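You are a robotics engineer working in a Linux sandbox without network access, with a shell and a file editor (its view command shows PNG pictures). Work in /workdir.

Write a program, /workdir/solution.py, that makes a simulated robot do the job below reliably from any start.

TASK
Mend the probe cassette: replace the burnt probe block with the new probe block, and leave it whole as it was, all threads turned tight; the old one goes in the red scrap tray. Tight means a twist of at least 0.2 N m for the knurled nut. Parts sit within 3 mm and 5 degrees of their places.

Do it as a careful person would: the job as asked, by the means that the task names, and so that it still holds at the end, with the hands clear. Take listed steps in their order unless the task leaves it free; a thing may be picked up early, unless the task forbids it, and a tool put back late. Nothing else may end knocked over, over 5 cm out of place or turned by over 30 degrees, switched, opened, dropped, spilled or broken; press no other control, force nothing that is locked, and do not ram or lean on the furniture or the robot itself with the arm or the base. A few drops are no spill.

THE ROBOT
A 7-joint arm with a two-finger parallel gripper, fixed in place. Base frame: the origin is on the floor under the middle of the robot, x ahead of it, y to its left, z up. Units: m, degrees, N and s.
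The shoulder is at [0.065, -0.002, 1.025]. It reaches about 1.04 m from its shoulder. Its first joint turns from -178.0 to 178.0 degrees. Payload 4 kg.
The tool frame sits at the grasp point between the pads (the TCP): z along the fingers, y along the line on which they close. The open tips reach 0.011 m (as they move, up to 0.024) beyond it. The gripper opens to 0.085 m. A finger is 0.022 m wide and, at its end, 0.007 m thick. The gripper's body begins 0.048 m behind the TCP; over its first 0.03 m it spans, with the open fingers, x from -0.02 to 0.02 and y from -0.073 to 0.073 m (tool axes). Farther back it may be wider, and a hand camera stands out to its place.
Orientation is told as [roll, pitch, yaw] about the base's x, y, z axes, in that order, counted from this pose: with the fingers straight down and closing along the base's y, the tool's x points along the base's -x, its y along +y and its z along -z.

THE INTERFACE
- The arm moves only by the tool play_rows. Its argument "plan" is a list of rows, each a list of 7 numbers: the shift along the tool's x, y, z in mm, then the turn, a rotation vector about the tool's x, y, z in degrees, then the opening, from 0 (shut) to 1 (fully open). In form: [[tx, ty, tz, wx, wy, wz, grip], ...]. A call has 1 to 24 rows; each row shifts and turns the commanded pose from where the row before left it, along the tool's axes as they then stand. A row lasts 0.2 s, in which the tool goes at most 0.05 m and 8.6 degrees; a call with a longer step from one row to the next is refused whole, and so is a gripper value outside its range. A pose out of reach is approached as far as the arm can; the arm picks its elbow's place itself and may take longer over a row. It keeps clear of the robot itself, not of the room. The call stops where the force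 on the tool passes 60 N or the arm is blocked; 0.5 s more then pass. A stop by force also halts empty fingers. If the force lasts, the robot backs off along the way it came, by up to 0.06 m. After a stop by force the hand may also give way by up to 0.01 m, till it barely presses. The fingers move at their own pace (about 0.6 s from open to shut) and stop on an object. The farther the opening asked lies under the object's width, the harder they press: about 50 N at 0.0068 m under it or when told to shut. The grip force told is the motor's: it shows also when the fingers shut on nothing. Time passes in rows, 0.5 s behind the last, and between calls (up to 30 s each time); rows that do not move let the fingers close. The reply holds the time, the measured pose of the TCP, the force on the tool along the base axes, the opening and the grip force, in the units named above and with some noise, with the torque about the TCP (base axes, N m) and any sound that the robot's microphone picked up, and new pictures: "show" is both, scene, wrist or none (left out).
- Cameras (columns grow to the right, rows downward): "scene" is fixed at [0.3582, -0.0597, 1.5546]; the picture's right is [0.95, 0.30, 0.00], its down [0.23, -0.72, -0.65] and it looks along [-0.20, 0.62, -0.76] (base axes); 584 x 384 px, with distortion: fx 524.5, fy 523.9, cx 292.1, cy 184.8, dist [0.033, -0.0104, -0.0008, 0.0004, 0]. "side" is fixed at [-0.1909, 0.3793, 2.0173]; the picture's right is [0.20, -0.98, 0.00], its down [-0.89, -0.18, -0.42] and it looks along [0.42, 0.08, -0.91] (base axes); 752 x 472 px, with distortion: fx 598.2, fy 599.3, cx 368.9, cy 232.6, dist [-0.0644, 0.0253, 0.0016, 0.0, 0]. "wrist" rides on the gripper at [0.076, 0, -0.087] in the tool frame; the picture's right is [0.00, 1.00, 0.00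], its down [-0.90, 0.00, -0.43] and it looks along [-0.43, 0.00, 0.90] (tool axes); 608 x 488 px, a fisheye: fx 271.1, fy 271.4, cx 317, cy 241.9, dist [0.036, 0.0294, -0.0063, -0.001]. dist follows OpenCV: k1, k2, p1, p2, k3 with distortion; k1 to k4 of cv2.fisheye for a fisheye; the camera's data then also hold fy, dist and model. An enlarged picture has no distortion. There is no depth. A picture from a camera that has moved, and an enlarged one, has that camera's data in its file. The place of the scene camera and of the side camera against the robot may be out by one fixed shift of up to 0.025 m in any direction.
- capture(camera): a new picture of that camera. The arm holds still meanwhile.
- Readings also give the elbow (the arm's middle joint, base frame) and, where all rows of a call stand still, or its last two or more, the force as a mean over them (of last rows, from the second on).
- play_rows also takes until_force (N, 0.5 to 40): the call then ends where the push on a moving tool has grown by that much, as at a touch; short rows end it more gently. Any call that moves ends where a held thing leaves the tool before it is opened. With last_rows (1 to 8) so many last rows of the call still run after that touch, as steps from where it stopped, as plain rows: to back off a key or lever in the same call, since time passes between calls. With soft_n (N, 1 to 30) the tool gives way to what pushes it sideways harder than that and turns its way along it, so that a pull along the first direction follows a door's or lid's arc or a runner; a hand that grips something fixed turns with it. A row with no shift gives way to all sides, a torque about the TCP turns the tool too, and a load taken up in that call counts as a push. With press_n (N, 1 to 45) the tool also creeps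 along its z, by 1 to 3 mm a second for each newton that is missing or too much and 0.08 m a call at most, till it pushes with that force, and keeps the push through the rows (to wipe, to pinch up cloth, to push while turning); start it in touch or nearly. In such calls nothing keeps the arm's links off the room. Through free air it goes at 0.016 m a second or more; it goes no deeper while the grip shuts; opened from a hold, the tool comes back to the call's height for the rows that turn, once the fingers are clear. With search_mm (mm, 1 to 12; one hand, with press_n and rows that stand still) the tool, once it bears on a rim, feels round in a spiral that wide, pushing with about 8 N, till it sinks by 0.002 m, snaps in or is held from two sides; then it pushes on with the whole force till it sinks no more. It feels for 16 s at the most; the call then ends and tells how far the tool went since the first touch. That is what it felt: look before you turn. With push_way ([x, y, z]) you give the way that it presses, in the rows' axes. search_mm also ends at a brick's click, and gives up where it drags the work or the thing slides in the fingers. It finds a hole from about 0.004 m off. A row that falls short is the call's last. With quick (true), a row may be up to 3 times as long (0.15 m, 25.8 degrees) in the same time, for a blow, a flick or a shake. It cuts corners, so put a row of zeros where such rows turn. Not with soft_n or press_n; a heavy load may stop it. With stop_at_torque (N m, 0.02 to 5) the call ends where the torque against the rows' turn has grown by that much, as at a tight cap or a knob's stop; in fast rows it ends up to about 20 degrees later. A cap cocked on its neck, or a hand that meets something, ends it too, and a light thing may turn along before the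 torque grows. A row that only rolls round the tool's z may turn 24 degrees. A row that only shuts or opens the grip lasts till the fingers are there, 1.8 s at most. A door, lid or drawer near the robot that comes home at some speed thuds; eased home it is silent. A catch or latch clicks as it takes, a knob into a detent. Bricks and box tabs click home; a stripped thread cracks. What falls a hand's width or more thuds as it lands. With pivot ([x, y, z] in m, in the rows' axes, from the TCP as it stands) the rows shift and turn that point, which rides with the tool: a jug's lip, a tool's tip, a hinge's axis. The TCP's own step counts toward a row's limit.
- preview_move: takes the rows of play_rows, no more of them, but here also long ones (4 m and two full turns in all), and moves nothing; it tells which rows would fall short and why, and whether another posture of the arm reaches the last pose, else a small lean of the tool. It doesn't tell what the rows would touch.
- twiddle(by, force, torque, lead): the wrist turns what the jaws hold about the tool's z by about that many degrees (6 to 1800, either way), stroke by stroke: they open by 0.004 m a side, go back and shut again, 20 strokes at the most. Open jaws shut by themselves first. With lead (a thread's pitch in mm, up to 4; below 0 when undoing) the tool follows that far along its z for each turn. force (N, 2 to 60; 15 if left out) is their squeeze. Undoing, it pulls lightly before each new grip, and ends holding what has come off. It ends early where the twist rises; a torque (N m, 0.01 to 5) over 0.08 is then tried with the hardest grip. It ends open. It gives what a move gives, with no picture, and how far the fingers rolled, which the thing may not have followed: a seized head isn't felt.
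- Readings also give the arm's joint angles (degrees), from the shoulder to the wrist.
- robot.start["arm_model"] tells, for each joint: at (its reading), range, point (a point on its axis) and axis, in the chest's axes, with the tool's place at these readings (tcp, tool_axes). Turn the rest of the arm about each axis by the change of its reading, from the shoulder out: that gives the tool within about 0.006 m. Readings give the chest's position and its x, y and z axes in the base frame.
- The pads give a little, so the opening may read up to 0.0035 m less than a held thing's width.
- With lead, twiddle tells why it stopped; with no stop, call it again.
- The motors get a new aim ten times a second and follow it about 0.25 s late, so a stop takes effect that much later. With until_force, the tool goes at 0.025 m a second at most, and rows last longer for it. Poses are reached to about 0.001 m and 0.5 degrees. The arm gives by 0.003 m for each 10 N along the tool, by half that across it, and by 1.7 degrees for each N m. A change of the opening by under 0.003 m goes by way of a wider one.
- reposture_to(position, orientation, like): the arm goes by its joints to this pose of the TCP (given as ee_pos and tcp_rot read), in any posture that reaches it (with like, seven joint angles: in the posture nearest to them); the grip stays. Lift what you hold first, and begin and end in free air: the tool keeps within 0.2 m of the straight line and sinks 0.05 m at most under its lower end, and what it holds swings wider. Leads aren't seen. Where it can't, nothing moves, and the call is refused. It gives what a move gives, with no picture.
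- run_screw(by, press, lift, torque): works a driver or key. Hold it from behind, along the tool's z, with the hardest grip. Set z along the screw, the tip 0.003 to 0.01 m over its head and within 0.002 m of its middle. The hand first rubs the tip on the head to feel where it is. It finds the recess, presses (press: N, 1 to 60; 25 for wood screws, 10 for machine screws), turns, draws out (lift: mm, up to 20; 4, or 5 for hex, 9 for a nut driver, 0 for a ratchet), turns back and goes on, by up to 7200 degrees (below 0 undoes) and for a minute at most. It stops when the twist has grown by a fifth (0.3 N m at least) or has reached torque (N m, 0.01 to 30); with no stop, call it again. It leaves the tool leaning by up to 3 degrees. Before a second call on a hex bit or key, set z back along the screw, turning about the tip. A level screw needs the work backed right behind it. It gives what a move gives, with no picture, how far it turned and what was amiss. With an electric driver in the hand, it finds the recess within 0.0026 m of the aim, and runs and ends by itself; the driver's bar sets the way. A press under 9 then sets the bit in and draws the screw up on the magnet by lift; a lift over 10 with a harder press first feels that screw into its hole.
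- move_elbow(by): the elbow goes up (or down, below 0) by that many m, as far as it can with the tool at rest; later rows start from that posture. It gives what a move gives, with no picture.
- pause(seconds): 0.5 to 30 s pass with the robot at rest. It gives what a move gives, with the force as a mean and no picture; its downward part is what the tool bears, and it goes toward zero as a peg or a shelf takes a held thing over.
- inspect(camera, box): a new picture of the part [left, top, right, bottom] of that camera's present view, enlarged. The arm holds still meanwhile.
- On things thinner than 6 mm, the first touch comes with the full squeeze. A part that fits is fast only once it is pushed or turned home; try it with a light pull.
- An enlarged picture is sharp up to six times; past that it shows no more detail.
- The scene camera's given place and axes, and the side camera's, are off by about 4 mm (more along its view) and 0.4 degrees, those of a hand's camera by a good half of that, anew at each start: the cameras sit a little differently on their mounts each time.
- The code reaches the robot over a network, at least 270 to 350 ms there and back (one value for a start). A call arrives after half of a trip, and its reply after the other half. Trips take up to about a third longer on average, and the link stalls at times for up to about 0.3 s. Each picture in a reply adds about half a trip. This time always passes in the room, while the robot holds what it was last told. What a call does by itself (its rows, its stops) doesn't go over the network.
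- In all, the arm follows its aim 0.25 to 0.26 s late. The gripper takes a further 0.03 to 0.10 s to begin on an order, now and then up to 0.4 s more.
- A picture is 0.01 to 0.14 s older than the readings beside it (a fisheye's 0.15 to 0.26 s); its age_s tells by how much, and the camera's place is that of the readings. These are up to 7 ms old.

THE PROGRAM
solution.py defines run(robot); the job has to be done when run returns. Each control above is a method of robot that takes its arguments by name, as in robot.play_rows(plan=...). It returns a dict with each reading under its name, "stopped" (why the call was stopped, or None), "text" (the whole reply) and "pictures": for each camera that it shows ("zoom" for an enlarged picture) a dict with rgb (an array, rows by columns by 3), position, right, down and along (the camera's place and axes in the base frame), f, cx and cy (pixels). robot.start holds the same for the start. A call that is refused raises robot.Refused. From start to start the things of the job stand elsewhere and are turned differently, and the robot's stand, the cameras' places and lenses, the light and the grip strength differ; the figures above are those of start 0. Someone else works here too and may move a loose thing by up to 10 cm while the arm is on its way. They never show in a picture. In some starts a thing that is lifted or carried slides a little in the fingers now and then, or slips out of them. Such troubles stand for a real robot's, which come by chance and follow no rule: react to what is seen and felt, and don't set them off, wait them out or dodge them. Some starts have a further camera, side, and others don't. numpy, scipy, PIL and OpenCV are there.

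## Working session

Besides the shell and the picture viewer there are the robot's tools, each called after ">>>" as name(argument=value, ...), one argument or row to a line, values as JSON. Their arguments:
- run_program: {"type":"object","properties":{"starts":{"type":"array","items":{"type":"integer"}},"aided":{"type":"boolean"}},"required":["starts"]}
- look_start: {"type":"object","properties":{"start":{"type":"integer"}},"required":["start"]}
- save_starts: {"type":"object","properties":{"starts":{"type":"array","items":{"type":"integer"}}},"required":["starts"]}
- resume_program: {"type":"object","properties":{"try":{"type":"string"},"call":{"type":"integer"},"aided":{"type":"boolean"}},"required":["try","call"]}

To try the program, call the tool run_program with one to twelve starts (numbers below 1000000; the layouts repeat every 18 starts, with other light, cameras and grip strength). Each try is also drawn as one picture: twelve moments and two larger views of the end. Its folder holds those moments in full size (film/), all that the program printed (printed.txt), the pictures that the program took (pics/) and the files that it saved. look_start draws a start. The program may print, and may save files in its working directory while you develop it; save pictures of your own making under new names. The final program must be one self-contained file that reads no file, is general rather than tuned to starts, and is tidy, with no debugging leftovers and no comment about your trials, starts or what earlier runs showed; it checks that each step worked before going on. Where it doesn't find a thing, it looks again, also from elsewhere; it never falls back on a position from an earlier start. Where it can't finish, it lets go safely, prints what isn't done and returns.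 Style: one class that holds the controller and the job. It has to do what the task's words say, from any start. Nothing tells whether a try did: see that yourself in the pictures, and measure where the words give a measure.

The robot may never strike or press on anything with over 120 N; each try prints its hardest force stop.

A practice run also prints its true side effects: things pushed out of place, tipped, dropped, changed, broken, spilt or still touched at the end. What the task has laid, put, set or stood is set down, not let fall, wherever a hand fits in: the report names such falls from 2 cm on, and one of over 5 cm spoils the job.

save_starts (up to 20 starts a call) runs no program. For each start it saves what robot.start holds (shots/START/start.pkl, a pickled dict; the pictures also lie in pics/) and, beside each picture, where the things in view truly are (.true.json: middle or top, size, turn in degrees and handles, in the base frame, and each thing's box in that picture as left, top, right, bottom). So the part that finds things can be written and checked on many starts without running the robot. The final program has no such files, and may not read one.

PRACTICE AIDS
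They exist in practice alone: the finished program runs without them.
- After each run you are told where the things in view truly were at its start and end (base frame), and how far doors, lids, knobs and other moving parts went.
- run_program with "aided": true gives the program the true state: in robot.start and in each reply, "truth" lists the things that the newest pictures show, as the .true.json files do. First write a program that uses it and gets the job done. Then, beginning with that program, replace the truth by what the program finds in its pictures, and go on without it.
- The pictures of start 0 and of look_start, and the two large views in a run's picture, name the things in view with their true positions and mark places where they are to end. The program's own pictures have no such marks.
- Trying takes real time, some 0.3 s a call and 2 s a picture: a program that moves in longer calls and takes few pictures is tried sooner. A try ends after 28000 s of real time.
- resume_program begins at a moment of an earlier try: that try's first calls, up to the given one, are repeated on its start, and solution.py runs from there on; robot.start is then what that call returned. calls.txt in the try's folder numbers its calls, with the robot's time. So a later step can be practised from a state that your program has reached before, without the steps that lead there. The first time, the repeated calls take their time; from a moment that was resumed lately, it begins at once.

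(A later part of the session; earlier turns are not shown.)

```bash
cd /workdir; cat dev/p2.py | sed -n 1,520p
```

```text
# ---------------------------------------------------------------- the things of the job

SEAT, SCRAP, ASIDE = "in its place", "in the scrap tray", "aside"
RESTS = [pose(turn=turn) for turn in ((0, 0, 0), (0, -90, 0), (90, 0, 0), (180, 0, 0))]
UPRIGHT, *SIDES, INVERTED = RESTS
WINDOW_STEPS = (-72, -36, 36, 72)

# How far a fit may shift a part (mm) and turn it (degrees).
FIXED = 0.01
FREE, HELD = (3, 3, 3, 6, 6, 4), (3, 1, 3, 1, 6, 1)
LEVEL, FLAT = (3, 3, 3, FIXED, FIXED, 4), (3, 3, FIXED, FIXED, FIXED, 4)
SUNK = (FIXED, 1, 3, FIXED, FIXED, 4)


def grips_of(sides, spots, bites, leans, cost=0):
    """Ways to hold a part: across each (bearing, width) of sides, at each of the spots. A bite tells
    how far the tips reach past the spot, and how far their middle stands beside it."""
    return [Record(width=width * MM, cost=cost + rank * 0.6 + abs(lean) / 200, floor=MM,
                   tool=hand_pose(np.array(spot) * MM, heading) @ pose(turn=(0, lean, 0))
                   @ pose((beside * MM, 0, past * MM - tip_reach(width * MM))))
            for (heading, width), spot, (rank, (past, beside)), lean
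            in itertools.product(sides, spots, enumerate(bites), leans)]


def thing(name, body, colour, period=180, seat=(0, 0), clear=0, grips=(), tilts=(), repeats=()):
    """A thing of the job. period is its symmetry in degrees; seat is its x and z in the cassette, and
    clear the height from which it is free of it; tilts are the turns by which it may lie after a
    fall, and repeats the shifts along it after which it looks much the same. at is its pose while
    that is known and it is at rest, last the latest pose known."""
    return Record(name=name, body=body, colour=colour, period=period, grips=grips, at=None, last=None,
                  seat=pose((seat[0] * MM, 0, seat[1] * MM)), rise=(clear - seat[1] + 4) * MM,
                  repeats=[pose((x * MM, 0, 0)) for x in repeats],
                  attitudes=[UPRIGHT] + [pose(turn=tilt) for tilt in tilts], small=body.radius < 0.05)


def block_at(name, x):
    """It is held by its body or, where there is no room for that, by its upper edge or its crown."""
    sides = [(0, 32), (180, 32), (90, 20), (-90, 20)]
    grips = (grips_of(sides, [(0, 0, 17)], [(7, 0), (4, 0), (1, 0)], range(-180, 180, 10))
             + grips_of(sides, [(0, 0, 14)], [(-5.5, 0)], (-90, 90), 20)
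             + grips_of([(0, 24), (180, 24), (90, 12), (-90, 12)], [(0, 0, 27)], [(0.5, 0)], (0, -10, 10), 20))
    tilts = [turn for angle in (25, 60, 90) for turn in ((angle, 0, 0), (0, angle, 0))]
    return thing(name, BLOCK, "pale", 180, (x, BLOCK_SEAT), POCKET_RIM, grips, tilts)


def nut_at(x):
    sides = [(heading, 25.1) for heading in range(0, 360, 30)]
    bites = [(8, 0), (4, 0), (1, 0), (-1, 4.5), (-1, -4.5)]
    grips = grips_of(sides, [(0, 0, 12.5)], bites, range(-180, 180, 10))
    tilts = [(0, angle, 0) for angle in (22, 47, 68, 90, 120, 150, 180)]
    return thing("knurled nut", NUT, "warm", 30, (x, THREAD_START), STUD_TIP, grips, tilts)


def retainer_plate():
    """It is held across its width or, where there is no room for that, by a web between its windows."""
    grips = (grips_of([(0, 44), (180, 44)], [(0, 0, 4)], [(2.5, 0), (0.5, 0)], (0, -10, 10))
             + grips_of([(90, 22), (-90, 22)], [(-18, 0, 4), (18, 0, 4)], [(0.5, 0)], [0], 20))
    tilts = [(angle, 0, 0) for angle in (10, 20, 32, 45, 60, 75)]
    return thing("retainer plate", RETAINER, "dark", 180, (0, RETAINER_SEAT), STUD_TIP, grips, tilts, WINDOW_STEPS)


def guide_plate():
    """It is held across its width or, where there is no room for that, by one of its rails."""
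    rails = list(itertools.product((0, -25, 25), (-23.75, 23.75), [9]))
    grips = (grips_of([(0, 52), (180, 52)], [(0, 0, 4)], [(2.2, 0), (0.2, 0)], (0, -10, 10))
             + grips_of([(0, 4.5), (180, 4.5)], rails, [(2.5, 0)], (0, -10, 10), 20))
    tilts = [(angle, 0, 0) for angle in (10, 20, 32, 45, 60, 75, 90, 160, 180)]
    return thing("guide plate", GUIDE, "warm", 180, (0, GUIDE_SEAT), STUD_TIP, grips, tilts, WINDOW_STEPS)


def rest_of(T):
    """The resting attitude that is nearest to this pose."""
    return max(RESTS, key=lambda rest: rest[2, :3] @ T[2, :3])


def resting(body, attitude, centre, level):
    """The body in this attitude, standing on the level, with its centre over the given point."""
    T = pose(centre - apply(attitude, body.centre)) @ attitude
    return raised(T, level - heights(body, T).min())


def twins(part, T):
    """The poses in which the part looks the same."""
    return [T @ flat((0, 0, 0), yaw) for yaw in range(0, 360, part.period)]


class Mender:
    """The controller and the job."""

    CELL, CELLS = 4 * MM, 300
    SWING = 240
    NUT_WIDTH, NUT_OPEN = 25.1 * MM, 36 * MM
    TIGHT, LEAST_TIGHT = 0.36, 0.25

    def __init__(self, robot):
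        self.robot = robot
        self.held = self.hold = self.across = None
        self.doubt = False
        self.note(robot.start)
        self.order = STROKE
        arm = robot.start["arm_model"]
        joints, tcp = np.array(arm["point"]), np.array(arm["tcp"])
        self.shoulder = robot.start["chest position"] + joints[1] @ np.array(robot.start["chest axes"])
        self.arm_length = np.linalg.norm(joints[3] - joints[1]) + np.linalg.norm(joints[5] - joints[3])
        self.hand_length = np.linalg.norm(tcp - joints[5])
        self.lens = view_of(robot.start["pictures"]["wrist"])
        self.mount, self.cast = inverse(self.tool) @ self.lens.T, bench_tint(self.lens)
        self.bench = self.ground = self.clutter = self.corner = None

        self.base = thing("cassette", BASE, "pale")
        self.tray = thing("scrap tray", TRAY, "red", 90)
        self.new = block_at("new probe block", 0)
        self.blocks = [block_at("old probe block", x) for x in POCKETS]
        self.retainer, self.guide = retainer_plate(), guide_plate()
        self.nuts = [nut_at(x) for x in STUDS]
        self.things = [self.base, self.tray, self.new, *self.blocks, self.retainer, self.guide, *self.nuts]
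        self.burnt = None

    # ------------------------------------------------------------ the job

    def work(self):
        first, second = self.nuts
        steps = [("find the cassette, the new block and the tray", self.survey),
                 ("take the first nut off", lambda: self.bring(first, ASIDE)),
                 ("take the second nut off", lambda: self.bring(second, ASIDE)),
                 ("take the guide plate off", lambda: self.bring(self.guide, ASIDE)),
                 ("take the retainer plate off", lambda: self.bring(self.retainer, ASIDE)),
                 ("tell the burnt block", self.examine_cassette),
                 ("put the burnt block in the tray", lambda: self.bring(self.burnt, SCRAP)),
                 ("seat the new block", lambda: self.bring(self.new, SEAT)),
                 ("put the retainer plate back", lambda: self.bring(self.retainer, SEAT)),
                 ("put the guide plate back", lambda: self.bring(self.guide, SEAT)),
                 ("tighten the first nut", lambda: self.fasten(first)),
                 ("tighten the second nut", lambda: self.fasten(second)),
                 ("check the whole", self.final_check)]
        try:
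            while steps:
                steps[0][1]()
                print("done:", steps.pop(0)[0])
        except Exception as trouble:
            print(f"Stopped: {trouble}. Not done: {'; '.join(name for name, _ in steps)}.")
        try:
            self.stand_clear()
        except self.robot.Refused as trouble:
            print(f"The hand could not be cleared: {trouble}.")

    def survey(self):
        self.find_cassette()
        self.calibrate()
        for part in (*self.blocks, self.retainer, self.guide, *self.nuts):
            part.at = part.last = self.base.at @ part.seat
        for nut in self.nuts:
            nut.at = raised(nut.at, (NUT_SEAT - THREAD_START) * MM)
        self.corner = self.base.at[:3, 3] - np.array([1, 1, 0]) * self.CELL * self.CELLS / 2
        self.ground = np.zeros((self.CELLS, self.CELLS), np.int8)
        self.seek(self.tray)
        self.seek(self.new)

    def examine_cassette(self):
        """Measures the opened cassette again and tells which of its blocks is burnt."""
        centre, home = apply(self.base.at, BASE.centre), self.home(self.base.at)
        along = home + wrap(bearing(self.base.at[:, 0]) - home, 180)
        for heading in (along, along - np.copysign(90, along - home), home):
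            self.go(self.viewpoint(centre, 0.12, heading))
            view = self.look(centre, 0.115)
            fit = fit_edges(view, BASE, self.base.at, self.in_sight(self.base), FLAT)
            lights = [crown_light(view, fit.at @ block.seat) for block in self.blocks]
            if fit.support > 0.6 and min(lights) < 0.6 * np.median(lights):
                self.base.at = fit.at
                for block in self.blocks:
                    block.at = block.last = fit.at @ block.seat
                self.burnt = self.blocks[int(np.argmin(lights))]
                self.burnt.name, self.new.seat = "burnt probe block", self.burnt.seat
                return
        raise RuntimeError("no block of the cassette looks burnt")

    def fasten(self, nut):
        for _ in range(4):
            self.bring(nut, SEAT)
            if self.screw_down(nut) and 0 < self.on_stud(nut) < NUT_SEAT + 2:
                return
        raise RuntimeError("a nut does not turn tight")

    def final_check(self):
        self.go(self.viewpoint(apply(self.base.at, WHOLE.centre), 0.16, self.home(self.base.at) + 45))
        if not all(self.measure(part) and self.lies(part, SEAT) for part in (self.guide, *self.nuts)):
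            raise RuntimeError("the cassette does not look whole")
        self.seek(self.tray)
        self.measure(self.burnt)
        self.bring(self.burnt, SCRAP)

    def stand_clear(self):
        """Sets down whatever is held and lifts the open hand away."""
        if self.held:
            self.lower(self.tool[2, 3] - self.bench, 4 * MM)
            self.held = None
            self.set_fingers(self.opening + 0.012)
        if self.bench is not None:
            self.move(raised(self.over(self.tool), 0.02))
        self.set_fingers(STROKE)

    # ------------------------------------------------------------ moving

    def note(self, reply):
        """Takes in a reply's readings, and notices when the held part has gone."""
        self.reading, self.opening, self.settled = reply, reply["gripper_width"], False
        self.tool = np.eye(4)
        self.tool[:3, :3] = Rotation.from_euler("xyz", reply["tcp_rot"], degrees=True).as_matrix() * [-1, 1, -1]
        self.tool[:3, 3] = reply["ee_pos"]
        if self.held and self.opening < self.order + 3 * MM:
            print(f"the {self.held.name} slipped out of the fingers")
            self.held.last, self.held = self.tool @ self.hold, None

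    def play(self, steps, rest=0, **options):
        """Plays steps (a shift in mm and a turn each), then still rows. Tells whether all of them ran."""
        grip = float(np.clip(self.order / STROKE, 0, 1))
        plan = [[*map(float, step), grip] for step in [*steps, *np.zeros((rest, 6))]]
        for first in range(0, len(plan), 24):
            self.note(self.robot.play_rows(plan=plan[first:first + 24], **options))
            if self.reading["stopped"]:
                return False
        return True

    def set_fingers(self, opening):
        self.order = opening
        self.play([], rest=1)

    def home(self, T):
        """The heading at which the last joint stands in the middle of its range."""
        return bearing(self.shoulder - T[:3, 3])

    def twist(self, T):
        """About what the last joint reads with the tool at this pose."""
        return wrap(heading_and_lean(T)[0] - self.home(T))

    def stretch(self, T):
        """How far the wrist would be from the shoulder, less the arm's length."""
        return np.linalg.norm(T[:3, 3] - T[:3, 2] * self.hand_length - self.shoulder) - self.arm_length

    def reaches(self, T):
        return -0.42 < self.stretch(T) < -0.006 and abs(self.twist(T)) < 155

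    def path(self, goals, step):
        """Poses along straight lines from the measured pose, turning the way that the last joint allows."""
        here, poses = self.tool, []
        joint = self.reading["joint angles"][-1]
        twist = joint + wrap(self.twist(here) - joint)
        for goal in goals:
            (heading, lean), end_lean = heading_and_lean(here), heading_and_lean(goal)[1]
            turn = self.twist(goal) - twist + wrap(self.home(goal) - self.home(here))
            start, way = here[:3, 3], goal[:3, 3] - here[:3, 3]
            count = int(max(np.linalg.norm(way) / step, (abs(turn) + np.linalg.norm(end_lean - lean)) / 8)) + 1
            poses += [hand_pose(start + way * share, heading + turn * share, lean + (end_lean - lean) * share)
                      for share in np.arange(1, count + 1) / count]
            here, twist = goal, self.twist(goal)
        return poses

    def move(self, *goals, step=0.035, **options):
        poses = self.path(goals, step)
        steps = [inverse(here) @ there for here, there in zip([self.tool] + poses, poses)]
        return self.play([[*step[:3, 3] / MM, *turn_of(step)] for step in steps], **options)

    def shift(self, way, step=0.035, **options):
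        count = int(np.linalg.norm(way) / step) + 1
        return self.play([[*way @ self.tool[:3, :3] / MM / count, 0, 0, 0]] * count, **options)

    def lower(self, depth, step, force=4):
        """Goes straight down by depth, or till something is touched."""
        return depth < MM / 2 or self.shift(-UP * depth, step, until_force=force)

    def align(self, goal, within=0.35 * MM):
        """Brings the tool to a nearby pose as exactly as the arm allows."""
        if not close(self.tool, goal, 3 * MM, 1):
            self.move(goal, rest=1)
        for _ in range(4):
            if close(self.tool, goal, within, within * 700):
                break
            error = inverse(self.tool) @ goal
            self.play([0.7 * np.r_[error[:3, 3] / MM, turn_of(error)].clip(-4, 4)])

    def hand_bodies(self, T, opening):
        load = [(self.held.body, T @ self.hold)] if self.held else []
        return [(fingers(opening), T), *load]

    def over(self, T, load=()):
        """The tool pose, lifted so that the hand and its load pass over all that is on the bench."""
        if self.bench is None:
            return T
        top = max([self.bench + STUD_TIP * MM] + [heights(*body).max() for body in self.standing()])
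        bodies = [*self.hand_bodies(T, self.NUT_WIDTH), (WRIST, T), *load]
        return raised(T, max(0, top + 0.01 - min(heights(*body).min() for body in bodies)))

    def travel(self, goal):
        """Goes up, across and down to a pose. Tells whether the hand got there with its load."""
        load = self.held
        path = [self.over(self.tool), self.over(goal), goal]
        distance, angle = apart(self.tool, goal)
        if distance > 3 * MM or angle > 1:
            self.move(*[T for T, before in zip(path, [self.tool] + path) if max(apart(T, before)) > 1e-4], rest=2)
        return self.held is load and apart(self.tool, goal)[0] < 0.01

    def headroom(self, T, things, spare):
        """How far the tool must rise from this pose to keep the hand and its load over the bench, over
        the shadows of these things, and over what is unknown."""
        body, load = self.held.body, T @ self.hold
        unknown = np.clip(4 * self.clutter[self.cell_of(apply(load, body.frame))].max(), 0, 0.06)
        lift = self.bench + unknown - heights(body, load).min()
        for outline, foot, _ in shadows([*self.hand_bodies(T, self.opening), (WRIST, T)], 0):
            lift = max([lift, self.bench - foot] + [top - foot for other, _, top in things if top - foot > lift
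                                                    and cv2.intersectConvexConvex(outline, other)[0] > 0])
        return max(0, lift + spare)

    def carry(self, goal, spare):
        """Takes the held part to over a pose, low over all that stands on the way, so that it cannot
        fall far; to or from the cassette's middle it goes square across. Tells whether it got there."""
        ends, goals = (self.tool, goal), [goal]
        places = [apply(inverse(self.base.at), (T @ self.hold)[:3, 3]) for T in ends]
        for end, here, there in zip(ends, places, places[::-1]):
            if np.hypot(*here[:2]) < 0.045 < np.hypot(*there[:2]):
                goals.insert(0, pose(self.base.at[:3, 1] * np.copysign(0.07, there[1])) @ end)
        low, things = min(self.tool[2, 3], goal[2, 3]), list(shadows(self.standing(), 5 * MM))
        poses = [raised(T, low - T[2, 3]) for T in (self.tool, *self.path(goals, 0.008))]
        lifts = maximum_filter1d([self.headroom(T, things, spare) for T in poses], 3)
        path = [raised(T, lift) for T, lift in zip(poses, lifts)]
        self.move(*path, raised(goal, max(0, path[-1][2, 3] - goal[2, 3])), step=0.015, until_force=10)
        return bool(self.held) and np.linalg.norm((self.tool - goal)[:2, 3]) < 0.01

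    def go(self, goal):
        """Travels with the fingers wide open. If the wrist has flipped over or the goal is not reached,
        the arm first returns, high over the bench, to the posture in which it began."""
        if self.order != STROKE:
            self.move(self.over(self.tool))
            self.order = STROKE
        first = self.robot.start
        if self.reading["joint angles"][5] * first["joint angles"][5] > 0 and self.travel(goal):
            return
        self.shift(UP * max(0, first["ee_pos"][2] - self.tool[2, 3]))
        self.note(self.robot.reposture_to(position=first["ee_pos"], orientation=first["tcp_rot"],
                                          like=first["joint angles"]))
        if not self.travel(goal):
            raise RuntimeError("the arm does not get to its goal")

    def viewpoint(self, target, depth, heading, lean=0, aside=0.0):
        """A tool pose from which the hand camera sees the target past the fingers, depth beyond the TCP."""
        ahead = self.mount[0, 3] - (depth - self.mount[2, 3]) * np.tan(np.radians(10))
        T = hand_pose(target, heading) @ pose(turn=(0, lean, 0)) @ pose((-ahead, -aside, -depth))
        return self.leant_out(T, target)

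    def leant_out(self, T, centre):
        """The tool pose, leant outward about the centre as far as the arm's reach needs it."""
        axis = np.cross(centre - self.shoulder, UP)
        for _ in range(12):
            if self.stretch(T) < -0.02:
                break
            T = turned(T, centre, 4 * axis / np.linalg.norm(axis))
        return T

    # ------------------------------------------------------------ seeing

    def picture(self, call, **arguments):
        if not self.settled:
            self.play([], rest=3)
            self.settled = True
        view = view_of(*call(camera="wrist", **arguments)["pictures"].values())
        view.tool, view.T = self.tool, self.tool @ self.mount
        return view

    def capture(self):
        return self.picture(self.robot.capture)

    def look(self, centre, half):
        """An enlarged picture of all within half of the centre."""
        self.lens.T = self.tool @ self.mount
        size = np.array(self.lens.rgb.shape[1::-1])
        reach = np.clip(np.arctan2(half, np.linalg.norm(centre - self.lens.T[:3, 3])) * self.lens.K[0, 0], 30, 200)
        middle = project(self.lens, centre)[0].clip(reach + 1, size - reach - 2)
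        return self.picture(self.robot.inspect, box=[int(v) for v in (*middle - reach, *middle + reach)])

    def standing(self, but=None):
        return [(part.body, part.at) for part in self.things if part.at is not None and part is not but]

    def in_sight(self, but=None):
        """All bodies that may hide something."""
        hand = self.hand_bodies(self.tool, self.opening)
        return self.standing(but) + (hand[:1] if but is self.held else hand)

    def lookouts(self):
        """Sets of pictures in which to search for the cassette: those of the start, then new ones."""
        yield [view_of(picture) for picture in self.robot.start["pictures"].values()]
        height, facing = self.robot.start["ee_pos"][2], self.home(self.tool) + 180
        for turn in (0, -40, 40, -80, 80, -120, 120):
            place = apply(flat([*self.shoulder[:2], height], facing + turn), (0.45, 0, 0))
            if self.travel(hand_pose(place, facing + turn + 180)):
                yield [self.capture(), view_of(self.robot.capture(camera="scene")["pictures"]["scene"])]

    def sightings(self, views):
        found = [entry for view in views for entry in cassette_sightings(view, bench_tint(view))]
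        return [T for misfit, T in sorted(found, key=lambda entry: entry[0])
                if misfit < 0.04 and np.linalg.norm(T[:3, 3] - self.shoulder) < self.arm_length + 0.25]

    def see_whole(self, guess, reach):
        """The closed cassette's pose as the hand camera shows it, and that picture."""
        centre, others = apply(guess, WHOLE.centre), self.in_sight()
        view = self.look(centre, 0.115)
        guesses = [turned(raised(guess, up), centre, (0, 0, yaw)) for yaw in (-3, 0, 3) for up in (-0.008, 0, 0.008)]
        fits = [fit_edges(view, WHOLE, T, others, FREE)
                for T in slide_to_edges(view, WHOLE, guesses, others, reach)[:4]]
        best = max((fit for fit in fits if fit.support > 0.6), key=lambda fit: fit.support, default=None)
        return best and best.at, view

    def find_cassette(self):
        for views in self.lookouts():
            for guess in self.sightings(views)[:2]:
                centre = apply(guess, LID.centre)
                if not self.travel(self.viewpoint(centre, max(0.23, self.tool[2, 3] - centre[2]), self.home(guess))):
                    continue
                view = self.capture()
                self.cast = bench_tint(view)
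                for closer in self.sightings([view])[:2]:
                    found = self.see_whole(closer, 0.02)[0]
                    if found is not None:
                        self.base.at = flat(found[:3, 3], bearing(found[:, 0]))
                        return
        raise RuntimeError("the cassette is not to be seen")

    def calibrate(self):
        """Sees the cassette from several sides, and so finds both its pose and the camera's on the hand."""
        start, self.base.at = self.base.at, None
        centre, home, seen = apply(start, LID.centre), self.home(start), []
        for turn, depth, lean, aside in ((-90, 0.11, 20, 0.03), (-90, 0.12, -20, -0.03), (0, 0.11, 0, 0),
                                         (90, 0.17, 0, 0.04), (90, 0.11, 20, -0.03), (90, 0.12, -20, 0)):
            self.go(self.viewpoint(centre, depth, home + turn, lean, aside))
            found, view = self.see_whole(start, 0.03)
            if found is not None:
                seen.append((view.tool, apply(inverse(view.T) @ found, WHOLE.corners)))
        if len(seen) < 4:
            raise RuntimeError("the cassette cannot be measured")

        def unknowns(x):
            return self.mount @ pose(x[:3] * MM, x[3:6]), start @ flat(x[6:9] * MM, x[9])

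        def misfit(x):
            mount, cassette = unknowns(x)
            pairs = [(apply(inverse(tool @ mount) @ cassette, WHOLE.corners), points) for tool, points in seen]
            angles = [(a[:, :2] / a[:, 2:] - b[:, :2] / b[:, 2:]).ravel() for a, b in pairs]
            return np.r_[np.concatenate(angles) / 0.002, x[:3] / 3, x[3:6] / 0.5]

        self.mount, self.base.at = unknowns(least_squares(misfit, np.zeros(10), loss="soft_l1").x)
        self.bench = self.base.at[2, 3]

    def leeway(self, view, T):
        """How far a pose that was found in one picture may be out along the line of sight."""
        return 0.017 * np.linalg.norm(T[:3, 3] - view.T[:3, 3])

    def recognise(self, view, part, guesses, reach, spread=FREE, axes=np.eye(4), tries=4, check=None):
        """The part's fit to the picture, found from these guesses; None if it is not there."""
        others, mask = self.in_sight(part), colours(view, self.cast)[part.colour]
        fits = [fit_edges(view, part.body, guess, others, spread, axes)
                for guess in slide_to_edges(view, part.body, guesses, others, reach)[:tries]]
        fits += [fit_edges(view, part.body, best.at @ step, others, spread, axes)
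                 for best in sorted(fits, key=lambda fit: -fit.merit)[:1] for step in part.repeats]
        for fit in sorted(fits, key=lambda fit: -fit.merit):
            if (fit.support > 0.62 and heights(part.body, fit.at).min() > self.bench - 2 * self.leeway(view, fit.at)
                    and fit.support > 0.82 - 0.4 * colour_share(view, mask, part.body, fit.at, others)
                    and (not check or check(view, part, fit.at))):
                return fit
        return None

    def credible(self, view, part, T):
        """Whether most of the part would be in sight at this pose, and nothing else stands there."""
        shown, whole = (len(visible_edges(view, part.body, T, others)[0]) for others in (self.in_sight(part), []))
        taken = any(gap_between(part.body, T, body, B) < -self.leeway(view, T)
                    or (body is part.body and apart(T, B)[0] < 0.01) for body, B in self.standing(part))
        burnt = part is self.new and tilt_of(T) < 25 and crown_light(view, T) < 0.4
        framed = in_picture(view, project(view, apply(T, part.body.corners))).mean()
        return framed > 0.8 and shown > 0.6 * whole and not taken and not burnt

    def keep(self, view, part, fit):
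        """Notes where a part was seen: exactly level, and on its stud or on its floor, if that suits
        the picture too."""
        body, found = part.body, fit.at
        if abs(found[2, 2]) < 0.7:
            found = max(twins(part, found), key=lambda T: T[2, :2].max())
        elif part.last is not None:
            found = min(twins(part, found), key=lambda T: apart(T, part.last)[1])
        rest, centre, seat = rest_of(found), apply(found, body.centre), self.base.at @ part.seat
        attitude = flat((0, 0, 0), bearing((found @ inverse(rest))[:, 0])) @ rest
        level, spread = pose(centre - apply(attitude, body.centre)) @ attitude, LEVEL
        sight, to_seat = sight_line(view, centre), (seat - level)[:3, 3] * (1, 1, 0)
        seated = np.linalg.norm(to_seat) < 4 * MM
        floor = seat[2, 3] if seated else self.bench + TRAY_FLOOR * MM * self.in_tray(part, found)
        gap = heights(body, level).min() - floor
        if seated and body is NUT:
            level, spread = pose(sight * (to_seat @ sight) / (sight @ sight - 0.97)) @ level, SUNK
        elif -2 < gap / self.leeway(view, level) < 1:
            level, spread = pose(-gap * sight) @ level, FLAT
        if np.ptp(heights(body, found) - heights(body, level)) < (5 if part.small else 3.3) * MM:
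            exact = fit_edges(view, body, level, self.in_sight(part), spread, flat(centre, bearing(sight)), NARROW)
            found = exact.at if exact.support > fit.support - 0.15 else found
        part.at = part.last = found

    def measure(self, part):
        """Looks at a part where it is believed to be. If it is not there, its place is unknown."""
        if part.at is None:
            return False
        centre, radius = apply(part.at, part.body.centre), part.body.radius
        view = self.look(centre, 1.2 * radius + 0.015)
        guesses = [turned(part.at, centre, (0, 0, yaw)) for yaw in np.arange(-15, 16, 3)]
        fit, part.at = self.recognise(view, part, guesses, 0.5 * radius + 0.004), None
        if fit:
            self.keep(view, part, fit)
        return bool(fit)

    def measure_around(self, part):
        """Looks again at the loose things beside a part, which it may have pushed as it fell."""
        for other in self.things:
            if (other is not part and other.at is not None and not self.near_cassette(other.at[:3, 3], 5 * MM)
                    and gap_between(part.body, part.at, other.body, other.at) < 0.02):
```

```bash
cd /workdir; cat dev/p2.py | sed -n 520,1040p
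```

```text
                    and gap_between(part.body, part.at, other.body, other.at) < 0.02):
                self.measure(other)

    def stations(self, part):
        """Viewpoints for a search: over where the part was last, then round about the cassette."""
        offsets = [(0, 0), (-0.2, 0), (0.2, 0), (0, 0), (-0.35, 0), (0.35, 0), (-0.2, 0), (0.2, 0)]
        targets = [apply(self.base.at, (x, y, 0)) for x, y in offsets]
        if part.last is not None:
            targets[:0] = [np.array([*part.last[:2, 3], self.bench])] * 3
        views = [self.viewpoint(target, 0.24, self.home(flat(target)) + turn)
                 for target, turn in zip(targets, itertools.cycle((0, 90, -90)))]
        return filter(self.reaches, views)

    def leads(self, view, part):
        """Places on the bench where a patch of the part's colour and size shows, the likeliest first."""
        masks, body = colours(view, self.cast), part.body
        alike = [(other.body, other.at) for other in self.things
                 if other.at is not None and other.colour == part.colour]
        known = cv2.dilate(np.uint8(cover(view, alike + self.hand_bodies(self.tool, self.opening))), np.ones((5, 5)))
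        bare = cv2.medianBlur(np.uint8(masks["bench"] | cover(view, self.standing())), 5) > 0
        height = view.T[2, 3] - self.bench
        mask = masks[part.colour] & (known == 0) & enclosed(bare, body.radius / height * view.K[0, 0])
        footprint, places = np.prod(np.ptp(body.corners, axis=0)[:2]), []
        for outline in blobs(cv2.morphologyEx(np.uint8(mask), cv2.MORPH_OPEN, np.ones((3, 3))), 20):
            points = on_level(view, outline, self.bench + body.centre[2])
            middle = np.array([*cv2.minAreaRect(points[:, :2].astype(np.float32))[0], points[0, 2]])
            if (0.2 < cv2.contourArea(points[:, :2].astype(np.float32)) / footprint < 4
                    and np.linalg.norm(middle - view.T[:3, 3]) < 1.7 * height):
                places.append(middle)
        near = (self.base.at if part.last is None else part.last)[:3, 3]
        return sorted(places, key=lambda place: np.linalg.norm(place - near))[:4]

    def identify(self, part, place, reach):
        """Looks closely about a place for the part, lying in any way that it can."""
        body, levels, guesses = part.body, [0], []
        view = self.look(place, 1.1 * body.radius + reach)
        if self.near_cassette(place, reach + 0.02) and part is not self.tray:
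            levels += [BLOCK_SEAT, 32, NUT_SEAT]
        for attitude, level in itertools.product(part.attitudes[:1 if part.last is None else None], levels):
            yaws = np.arange(0, part.period if abs(attitude[2, 2]) > 0.99 else 360, 10 if part.small else 3)
            if not part.small and (level or attitude is not UPRIGHT):
                yaws = yaws[np.abs(wrap(yaws - bearing(part.last[:, 0]), 180)) < 14]
            floor = self.bench + level * MM
            height = apply(resting(body, attitude, place, floor), body.centre)[2]
            centre = on_level(view, project(view, place), height)[0]
            guesses += [resting(body, flat((0, 0, 0), yaw) @ attitude, centre, floor) for yaw in yaws]
        fit = self.recognise(view, part, guesses, reach, tries=24, check=self.credible)
        if fit:
            self.keep(view, part, fit)
        return bool(fit)

    def confirm(self, part):
        """Measures a part that was seen from afar again, from nearby."""
        centre, depth = apply(part.at, part.body.centre), 0.07 + 0.7 * part.body.radius
        views = [self.viewpoint(centre, depth, self.home(part.at) + turn) for turn in (-90, -45, 0, 45, 90)]
        for view in sorted(filter(self.reaches, views), key=self.strain)[:2]:
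            believed = part.at
            self.go(self.over(view))
            if self.measure(part):
                self.chart(self.capture())
                return True
            part.at = believed
        return False

    def seek(self, part):
        """Finds a part whose place is unknown, from one viewpoint after another."""
        last = part.last
        for station in self.stations(part):
            part.at = None
            self.go(station)
            view = self.capture()
            self.chart(view)
            places = [(place, 0.4 * part.body.radius + 0.008) for place in self.leads(view, part)]
            if last is not None:
                places.append((np.array([*apply(last, part.body.centre)[:2], self.bench + 0.025]), 0.04))
            for place, reach in places:
                self.go(station)
                if self.identify(part, place, reach) and self.confirm(part):
                    return
                part.at, part.last = None, last
        raise RuntimeError(f"the {part.name} is not to be found")

    # ------------------------------------------------------------ the chart of the bench

    def cell_of(self, points):
        cells = np.rint((points - self.corner)[..., :2] / self.CELL).astype(int).clip(0, self.CELLS - 1)
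        return cells[..., 0], cells[..., 1]

    def cell_places(self, stride=1):
        index = np.arange(0, self.CELLS, stride)
        return self.corner + np.stack(np.meshgrid(index, index, [0], indexing="ij"), -1)[:, :, 0] * self.CELL

    def chart(self, view):
        """Notes in ground where bare bench shows (1) and where something unknown does (-1), and in
        clutter how deep each place lies within the unknown."""
        places, eye = self.cell_places(), view.T[:3, 3]
        pixels = project(view, places).reshape(self.CELLS, self.CELLS, 2)
        known = cv2.dilate(np.uint8(cover(view, self.in_sight())), np.ones((7, 7)))
        bare = cv2.medianBlur(np.uint8(colours(view, self.cast)["bench"]), 5)
        seen = (in_picture(view, pixels) & (sample(known, pixels) == 0)
                & (np.linalg.norm(pixels - view.K[:2, 2], axis=2) < 0.46 * view.rgb.shape[1])
                & (np.linalg.norm(places - eye, axis=2) < 1.7 * (eye[2] - self.bench)))
        self.ground[seen] = np.where(sample(bare, pixels) > 0.5, 1, -1)[seen]
        self.ground[self.footprints()] = 0
        self.clutter = (depth_in(self.ground < 0) - depth_in(self.ground >= 0)) * self.CELL

    def footprints(self, but=None):
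        mask = np.zeros(self.ground.shape, np.uint8)
        for body, T in self.standing(but):
            cells = np.stack(self.cell_of(apply(T, body.corners))[::-1], 1).astype(np.int32)
            cv2.fillConvexPoly(mask, cv2.convexHull(cells), 1)
        return mask > 0

    def free_places(self, part, attitude):
        """Poses on bare bench where the part can be set down with room around it, each with its cost.
        A part that is yet to be righted gets a new, wide place, and lies across the arm's way."""
        body, upright = part.body, attitude is UPRIGHT
        places = self.cell_places(4 if upright else 8).reshape(-1, 3)
        room = depth_in((self.ground > 0) & ~self.footprints(part)) * self.CELL
        if part.small:
            yaws, room = range(0, 360, 30), room[self.cell_of(places)] - body.radius
        else:
            yaws = [bearing(self.base.at[:, 0])]
            outline = apply(flat((0, 0, 0), yaws[0]), body.frame[::3])
            room = room[self.cell_of(places[:, None] + outline)].min(1)
        way, out = (np.linalg.norm((places - point)[:, :2], axis=1) for point in (part.last[:3, 3], self.shoulder))
        cost = way + 4 * (0.045 - room).clip(0) + 2 * (out - self.arm_length + 0.14).clip(0) + 2 * (0.4 - out).clip(0)
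        if not upright:
            cost += (way < 0.04) - 0.7 * way + 3 * (0.1 - room).clip(0) + 2 * (out - self.arm_length + 0.2).clip(0)
        elif self.near_cassette(part.last[:3, 3], 0.01) and body is NUT:
            cost += np.abs(apply(inverse(self.base.at), places)[:, 1])
        best = [i for i in np.argsort(cost) if room[i] > 0.02][:24]
        goals = [(cost[i] * 20, resting(body, flat((0, 0, 0), yaw) @ attitude, places[i], self.bench))
                 for i in best for yaw in yaws]
        return [(cost, T) for cost, T in goals if abs(flat((0, 0, 0), self.home(T))[:, 0] @ T[:, 2]) < 0.55]

    def near_cassette(self, point, distance):
        return gap_to(apply(inverse(self.base.at), [(*point[:2], self.bench)]), BASE) < distance

    # ------------------------------------------------------------ planning

    def strain(self, T):
        """What speaks against a tool pose: lean, twist, stretch, and the hand over unknown things,
        which are taken to rise steeply from their borders."""
        corners = apply(T, np.vstack([WRIST.corners, fingers(0.05).corners]))
        intrusion = (2 * self.clutter[self.cell_of(corners)] - corners[:, 2] + self.bench).max()
        return (lean_of(T) / 10 + (self.twist(T) / 120) ** 2
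                + max(0, self.stretch(T) + 0.035) * 100 + max(0, intrusion + 0.04) * 100)

    def opening_for(self, part, at, grip):
        """How wide the fingers can open round the part at this pose; None if the hand does not fit."""
        T = at @ grip.tool
        if not (self.reaches(T) and self.reaches(raised(self.over(T, [(part.body, at)]), 0.01))):
            return None
        if min(heights(body, T).min() for body in (fingers(grip.width), WRIST)) < self.bench + grip.floor:
            return None
        near = [(body, B) for body, B in self.standing(part)
                if np.linalg.norm(apply(B, body.centre) - T[:3, 3]) < body.radius + 0.15]
        for opening in (grip.width + 0.016, grip.width + 0.008):
            if gap_between(fingers(opening), T, part.body, at) > -MM and all(
                    gap_between(hand, T, *other) > 1.2 * MM
                    for hand in (fingers(opening), fingers(grip.width), WRIST) for other in near):
                return opening
        return None

    def aims(self, part, where):
        """Sets of (cost, pose) to which the part may be taken, each with the lean allowed there: first
        those that end the errand, then places on the bench, from which it can be gripped anew."""
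        if where == SEAT:
            seat = self.base.at @ part.seat
            yield SEAT, 21, [(0, T) for T in (twins(part, seat) if part.small else [seat])]
        if where == SCRAP and self.tray.at is not None:
            yield SCRAP, 35, [(np.hypot(x, y) / 15, self.tray.at @ flat(np.array([x, y, TRAY_FLOOR]) * MM, yaw))
                              for x, y in itertools.product((0, -20, 20), repeat=2) for yaw in range(0, 360, 30)]
        sides = [T for side in SIDES for T in twins(part, side)]
        for attitude in [UPRIGHT, *sides, INVERTED] if part.small else [UPRIGHT]:
            if tilt_of(attitude) < tilt_of(part.last) + 60:
                yield ASIDE, 61, self.free_places(part, attitude)

    def best_aim(self, part, grip, lean, goals):
        if goals and lean_of(goals[0][1] @ grip.tool) < lean:
            goals = [(cost, T) for cost, T in goals if self.reaches(T @ grip.tool)]
            for _, goal in sorted(goals, key=lambda entry: entry[0] + self.strain(entry[1] @ grip.tool))[:30]:
                opening = self.opening_for(part, goal, grip)
                if opening:
                    return goal, opening
        return None

    def grips_for(self, part):
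        """The grips that suit the way the part lies, the best first."""
        steep = 5 if self.on_stud(part) else 61
        tools = [(grip, part.at @ grip.tool) for grip in part.grips]
        ranked = [(grip.cost + self.strain(T) + 5 * abs(T[2, 1]), grip)
                  for grip, T in tools if lean_of(T) < steep and abs(T[2, 1]) < 0.6]
        return [grip for _, grip in sorted(ranked, key=lambda entry: entry[0])]

    def choose_grip(self, part, where):
        """The best grip with which the part can be both taken and brought on its way, and the opening
        for it; None if there is no such grip."""
        grips = self.grips_for(part)
        openings = functools.lru_cache(None)(lambda index: self.opening_for(part, part.at, grips[index]))
        for _, lean, goals in self.aims(part, where):
            for index, grip in enumerate(grips):
                if goals and lean_of(goals[0][1] @ grip.tool) < lean and openings(index):
                    if self.best_aim(part, grip, lean, goals):
                        return grip, openings(index)
        return None

    def crowding(self, part, at, margin):
        """The area in mm2 that other things take up within margin of the part at this pose."""
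        corners = apply(at, part.body.corners)
        own = outline_of(corners, margin)
        return sum(max(0, cv2.intersectConvexConvex(own, other)[0])
                   for other, _, top in shadows(self.standing(part), 0) if top > corners[:, 2].min() + 3 * MM)

    def nudges(self, part):
        """Ways to push the part: a cost, a pose for the shut fingers just beside it, and the push."""
        hand, others, home = fingers(0), self.standing(part), self.home(part.at)
        centre, top = apply(part.at, part.body.centre), heights(part.body, part.at).max()
        jam = self.crowding(part, part.at, 0) + 60
        for angle, turn, bite in itertools.product(range(0, 360, 15), (-90, 0), (4, 10)):
            way, tip = flat((0, 0, 0), angle)[:3, 0], np.array([*centre[:2], top - bite * MM])
            T = self.leant_out(hand_pose(tip + UP * tip_reach(0), home + wrap(angle + turn - home, 180)), tip)
            while gap_between(hand, T, part.body, part.at) < 1.5 * MM:
                T = pose(-way * MM) @ T
            cost = self.strain(T) + 50 * np.linalg.norm((T[:3, 3] - centre)[:2]) - bite / 10
            for length in range(0, 61, 6):
                push = way * length * MM
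                tool, there = pose(push) @ T, pose(push) @ part.at
                if (not self.reaches(tool) or heights(hand, tool).min() < self.bench + MM
                        or any(gap_between(body, tool, *other) < 1.2 * MM for body in (hand, WRIST) for other in others)
                        or self.crowding(part, there, 0) > jam):
                    break
                if length > 10 and self.clutter[self.cell_of(apply(there, part.body.corners))].max() < self.CELL:
                    rest = self.crowding(part, there, 0.02) / 50 + 2 * self.strain(hand_pose(tip + push, home))
                    yield cost + rest - length / 12, T, push

    def choose_nudge(self, part):
        """The best push after which the part can be gripped, or else the one that frees it most."""
        nudges, grips = sorted(self.nudges(part), key=lambda nudge: nudge[0]), self.grips_for(part)
        if not nudges:
            raise RuntimeError(f"the {part.name} can be neither gripped nor pushed as it lies")
        return next((nudge for nudge in nudges[:60]
                     if any(self.opening_for(part, pose(nudge[2]) @ part.at, grip) for grip in grips)), nudges[0])[1:]

    def choose_goal(self, part, where):
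        grip = Record(tool=inverse(self.hold), width=self.opening, floor=-2 * MM)
        for kind, lean, goals in self.aims(part, where):
            aim = self.best_aim(part, grip, lean, goals)
            if aim:
                return kind, *aim
        raise RuntimeError(f"there is no place for the {part.name}")

    def on_stud(self, part):
        """The height in mm at which a nut sits on its stud; 0 if it does not."""
        if part.body is not NUT or part.at is None or tilt_of(part.at) > 8:
            return 0
        offset = apply(inverse(self.base.at @ part.seat), part.at[:3, 3]) / MM
        height = THREAD_START + offset[2]
        return max(height, NUT_SEAT) if np.hypot(*offset[:2]) < 3 and GUIDE_SEAT - 3 < height < THREAD_START + 3 else 0

    def in_tray(self, part, T):
        if self.tray.at is None or part is self.tray:
            return False
        return np.abs(apply(inverse(self.tray.at) @ T, part.body.corners)[:, :2]).max() < (TRAY_INSIDE / 2 + 3) * MM

    def lies(self, part, where):
        """Whether the part was last seen where it should be."""
        if part.at is None:
            return False
        if where == SCRAP:
            foot = heights(part.body, part.at).min() - self.bench
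            return self.in_tray(part, part.at) and foot < (TRAY_FLOOR + 4) * MM
        if tilt_of(part.at) > 5:
            return False
        if where == ASIDE:
            return part.at[2, 3] < self.bench + 2 * MM and gap_between(part.body, part.at, BASE, self.base.at) > 0.01
        if part.body is NUT:
            return self.on_stud(part) > 0
        return any(close(T, self.base.at @ part.seat, 2.5 * MM, 4) for T in twins(part, part.at))

    # ------------------------------------------------------------ handling

    def bring(self, part, where):
        """Takes the part there, however often it has to be found or gripped anew."""
        for _ in range(20):
            if part.at is None:
                self.seek(part)
                self.measure_around(part)
            if where == SCRAP and self.tray.at is None:
                self.seek(self.tray)
            if self.lies(part, where):
                return
            plan = self.choose_grip(part, where)
            if not plan:
                self.nudge(part)
            elif self.pick(part, *plan):
                self.put(part, where)
        raise RuntimeError(f"the {part.name} does not get {where}")

    def above(self, part, at, T, margin):
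        """The tool pose drawn back, square to the line of the fingers, till they clear the part's top."""
        up = UP - T[:3, 1] * T[2, 1]
        lift = heights(part.body, at).max() + margin - heights(fingers(self.NUT_WIDTH), T).min()
        return pose(up / up[2] * lift) @ T

    def enclose(self, part, T, opening):
        """Lowers the open fingers round the part. Tells whether nothing was in the way."""
        self.order = opening
        ready = self.above(part, part.at, T, 4 * MM)
        self.move(ready, rest=1)
        self.align(ready, 0.6 * MM)
        if not self.shift(T[:3, 3] - self.tool[:3, 3], 3 * MM, until_force=4) and self.tool[2, 3] > T[2, 3] + 2 * MM:
            self.move(ready)
            return False
        self.align(T, 0.5 * MM)
        return True

    def nudge(self, part):
        """Pushes a part that fell where it cannot be gripped into the open, with the shut fingers."""
        T, push = self.choose_nudge(part)
        self.go(self.over(self.above(part, part.at, T, 0.025)))
        if self.enclose(part, T, 0.0):
            self.shift(push, 3 * MM, until_force=5)
            part.last = pose((self.tool - T)[:3, 3]) @ part.at
            self.shift(-push / np.linalg.norm(push) * 2 * MM)
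        part.at = None

    def pick(self, part, grip, opening):
        """Looks at the part from just above, grips it and lifts it. Tells whether it is in the hand.
        A grip that the picture does not bear out is given up, though not twice in a row."""
        believed = part.at
        self.go(self.over(self.above(part, believed, believed @ grip.tool, 0.025)))
        self.chart(self.capture())
        if not self.measure(part):
            return False
        at = part.at = min(twins(part, part.at), key=lambda T: apart(T, believed)[1])
        if not close(at, believed, 6 * MM, 16 if self.on_stud(part) else 6):
            return False
        if self.on_stud(part):
            return self.unscrew(part)
        if not self.enclose(part, at @ grip.tool, opening):
            return False
        self.set_fingers(max(0, grip.width - 0.01))
        if -3.5 * MM < self.opening - grip.width < 2.5 * MM:
            self.take(part, inverse(self.tool) @ at, grip.tool[:3, 1])
            self.doubt = self.see_load(standing=True) < (0.6 if part.small else 0.75) and not self.doubt
            height = self.tool[2, 3]
            if not self.doubt and (self.shift(UP * (part.rise + 4 * MM), 3 * MM, until_force=12) or not self.held):
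                return self.held is part
            self.lower(self.tool[2, 3] - height, 2 * MM, 12)
        self.let_go(part, at, opening)
        return False

    def take(self, part, hold, across):
        """Notes that the fingers hold the part, square to its direction across."""
        self.held, self.across, part.at = part, across, None
        self.hold = self.squared(hold)

    def squared(self, hold):
        turn = np.degrees(np.cross(hold[:3, :3] @ self.across, (0, 1, 0)))
        return turned(hold, apply(hold, self.held.body.centre), turn) if np.linalg.norm(turn) < 5 else hold

    def let_go(self, part, at, opening):
        """Opens the fingers, draws them back, and looks how the part lies."""
        self.held, part.at, part.last = None, at, at
        self.set_fingers(opening)
        clear = self.above(part, at, self.tool, 4 * MM)
        self.move(clear)
        self.order = STROKE
        self.move(self.over(self.above(part, at, clear, 0.025)))
        self.measure(part)

    def see_load(self, standing=False):
        """Measures how the held part sits between the fingers, and returns the fit's support (0 without
        one). One picture is vague in depth, so the plainest account that suits it is taken: the part
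        keeps its height while it still stands, and later can only have slid down."""
        part = self.held
        view = part and self.look(apply(self.tool @ self.hold, part.body.centre), part.body.radius + 0.012)
        if not self.held:
            return 0.0
        body, believed, others = part.body, self.tool @ self.hold, self.in_sight(part)
        axes = flat((0, 0, 0), bearing(self.tool[:, 1]) + 90)
        way, spread = (axes[:3, 0], FLAT) if standing else (-UP, SUNK)
        plain = max((fit_edges(view, body, pose(way * slide * MM) @ believed, others, spread, axes, NARROW)
                     for slide in (0, 1.5, -1.5, 3, -3, 4.5, 6, 7.5, 9, 10.5, 12)), key=lambda fit: fit.support)
        pads = np.array([0, 0, tip_reach(self.opening) - 6 * MM])
        guesses = [self.tool @ pose((0, 0, slide * MM)) @ turned(self.hold, pads, (0, pitch, 0))
                   for slide in (0, -5, 5, 10) for pitch in (0, -3, 3, -7, 7, -12, 12, -18, 18, -27, 27, -38, 38)]
        fit = self.recognise(view, part, guesses, 0.012, HELD, self.tool, tries=8)
        if plain.support > (fit.support - 0.1 if fit else 0.62):
            fit = plain
        if fit:
            self.hold = self.squared(inverse(self.tool) @ fit.at)
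        return fit.support if fit else 0.0

    def put(self, part, where):
        """Carries the held part to its goal, or to a place on the bench, and sets it down by feel."""
        self.see_load()
        for attempt in range(10):
            if not self.held:
                return
            kind, goal, opening = self.choose_goal(part, where if attempt < 5 else ASIDE)
            mouth = raised(goal, {SEAT: part.rise, SCRAP: (TRAY_RIM + 6) * MM, ASIDE: 0.01}[kind])
            before, T = self.hold, mouth @ inverse(self.hold)
            if not (self.carry(raised(T, 4 * MM), (6 + 2 * attempt) * MM) and self.tray_stays(kind)
                    and self.lower(self.tool[2, 3] - T[2, 3], 5 * MM)):
                self.see_load()
                continue
            seen = self.see_load()
            if not self.held or not close(before, self.hold, 3 * MM, 4) or (kind == SEAT and not seen):
                continue
            self.align(mouth @ inverse(self.hold), (0.35 if kind == SEAT else 2) * MM)
            if self.set_down(goal, kind):
                return self.let_go(part, self.tool @ self.hold, opening)
            if self.held:
                self.shift(UP * max(0, mouth[2, 3] - (self.tool @ self.hold)[2, 3]), 3 * MM, until_force=15)
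                if kind == ASIDE:
                    self.ground[self.cell_of(apply(goal, part.body.frame))] = -1
        if self.held:
            raise RuntimeError(f"the {part.name} cannot be set down")

    def tray_stays(self, kind):
        """Before something goes into the tray: tells whether the tray still is where it was."""
        if kind != SCRAP:
            return True
        believed = self.tray.at
        if not self.measure(self.tray):
            self.chart(self.capture())
            return False
        return apart(believed, self.tray.at)[0] < 5 * MM

    def set_down(self, goal, kind):
        """Lowers the held part till it bears. Tells whether it then stands at the goal's height."""
        def short():
            return (self.tool @ self.hold)[2, 3] - goal[2, 3]

        self.lower(short() + 5 * MM, (1.2 if kind == SEAT else 2) * MM)
        if self.held and kind == SEAT and short() > 2 * MM:
            self.play([], rest=4, press_n=5, search_mm=2, push_way=(-self.tool[2, :3]).tolist())
        return bool(self.held) and short() < (2 if kind == SEAT else 4) * MM

    # ------------------------------------------------------------ threads

    def roll(self, angle, opening, lead=0.0, **options):
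        """Sets the fingers, then turns them about the tool's axis: clockwise from above for angles
        over zero, following a thread of this lead."""
        count = int(np.ceil(abs(angle) / 24))
        step = np.array([0, 0, lead / 360, 0, 0, 1]) * angle / max(count, 1)
        steps = [np.zeros(6)] * (opening != self.order) + [step] * count
        self.order = opening
        return self.play(steps, rest=1, **options)

    def over_stud(self, nut, height, way):
        """Lowers the fingers round a nut at this height on its stud, at two flats and wound back for a
        turn this way. Returns that tool pose; None if something was in the way."""
        nut.at = flat([*(self.base.at @ nut.seat)[:2, 3], self.bench + height * MM], bearing(nut.at[:, 0]))
        grip = min(nut.grips, key=lambda grip: grip.cost)
        start = min((T @ grip.tool for T in twins(nut, nut.at)),
                    key=lambda T: abs(self.twist(T) - way * self.SWING / 2))
        self.go(self.over(self.above(nut, nut.at, start, 0.016)))
        return start if self.enclose(nut, start, self.NUT_OPEN) else None

    def stroke(self, start, way, **options):
        """One stroke on a nut: back to the start with open fingers, grip, turn."""
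        self.roll(self.twist(self.tool) - self.twist(start), self.NUT_OPEN)
        self.align(start, 1.2 * MM)
        return self.roll(way * self.SWING, self.NUT_WIDTH - 8 * MM, PITCH, **options)

    def unscrew(self, nut):
        """Undoes a nut till a light pull lifts it off. Tells whether it is in the hand."""
        height, lead = self.on_stud(nut), PITCH * self.SWING / 360
        due = max(1, round((THREAD_START - height) / lead))
        start = self.over_stud(nut, height, -1)
        if start is None:
            return False
        hold = inverse(start) @ nut.at
        for count in range(due + 6):
            self.stroke(raised(start, min(count, due) * lead * MM), -1)
            if count + 1 >= due and self.opening > self.order + 3 * MM:
                level = self.tool[2, 3]
                self.take(nut, hold, hold[1, :3])
                if self.shift(UP * (nut.rise + 2 * MM), 2 * MM, until_force=6) or not self.held:
                    return self.held is nut
                self.held = None
                self.shift(UP * (level - self.tool[2, 3]))
        self.let_go(nut, self.tool @ hold, self.NUT_OPEN)
        return False

    def screw_down(self, nut):
        """Runs a nut down its stud and tightens it. Tells whether the twist was reached."""
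        loose = self.on_stud(nut) > (NUT_SEAT + THREAD_START) / 2
        start = self.over_stud(nut, NUT_SEAT + 1, 1)
        if start is None:
            return False
        if loose:
            self.stroke(start, 1, press_n=3)
        for _ in range(12):
            if not self.stroke(start, 1, stop_at_torque=0.12):
                break
        twist = self.tighten()
        print(f"nut turned to {twist:.2f} N m")
        self.let_go(nut, flat(nut.at[:3, 3], heading_and_lean(self.tool)[0]), self.NUT_OPEN)
        return twist > self.LEAST_TIGHT

    def tighten(self):
        """Turns the nut on in small steps, with the hardest grip. Returns the twist reached."""
        self.roll(-30 * ((self.SWING / 2 - self.twist(self.tool)) // 30), self.NUT_OPEN)
        twists, most = [0.0, 0.0], 0.0
        while most < self.TIGHT and self.twist(self.tool) > -self.SWING / 2 and len(twists) < 45:
            self.roll(8 if most < 0.15 else 3, 0.0, PITCH)
            twists.append(self.reading["ft_torque"][2])
            most = max(most, float(np.median(twists[-3:])))
        return most


def run(robot):
    Mender(robot).work()
```

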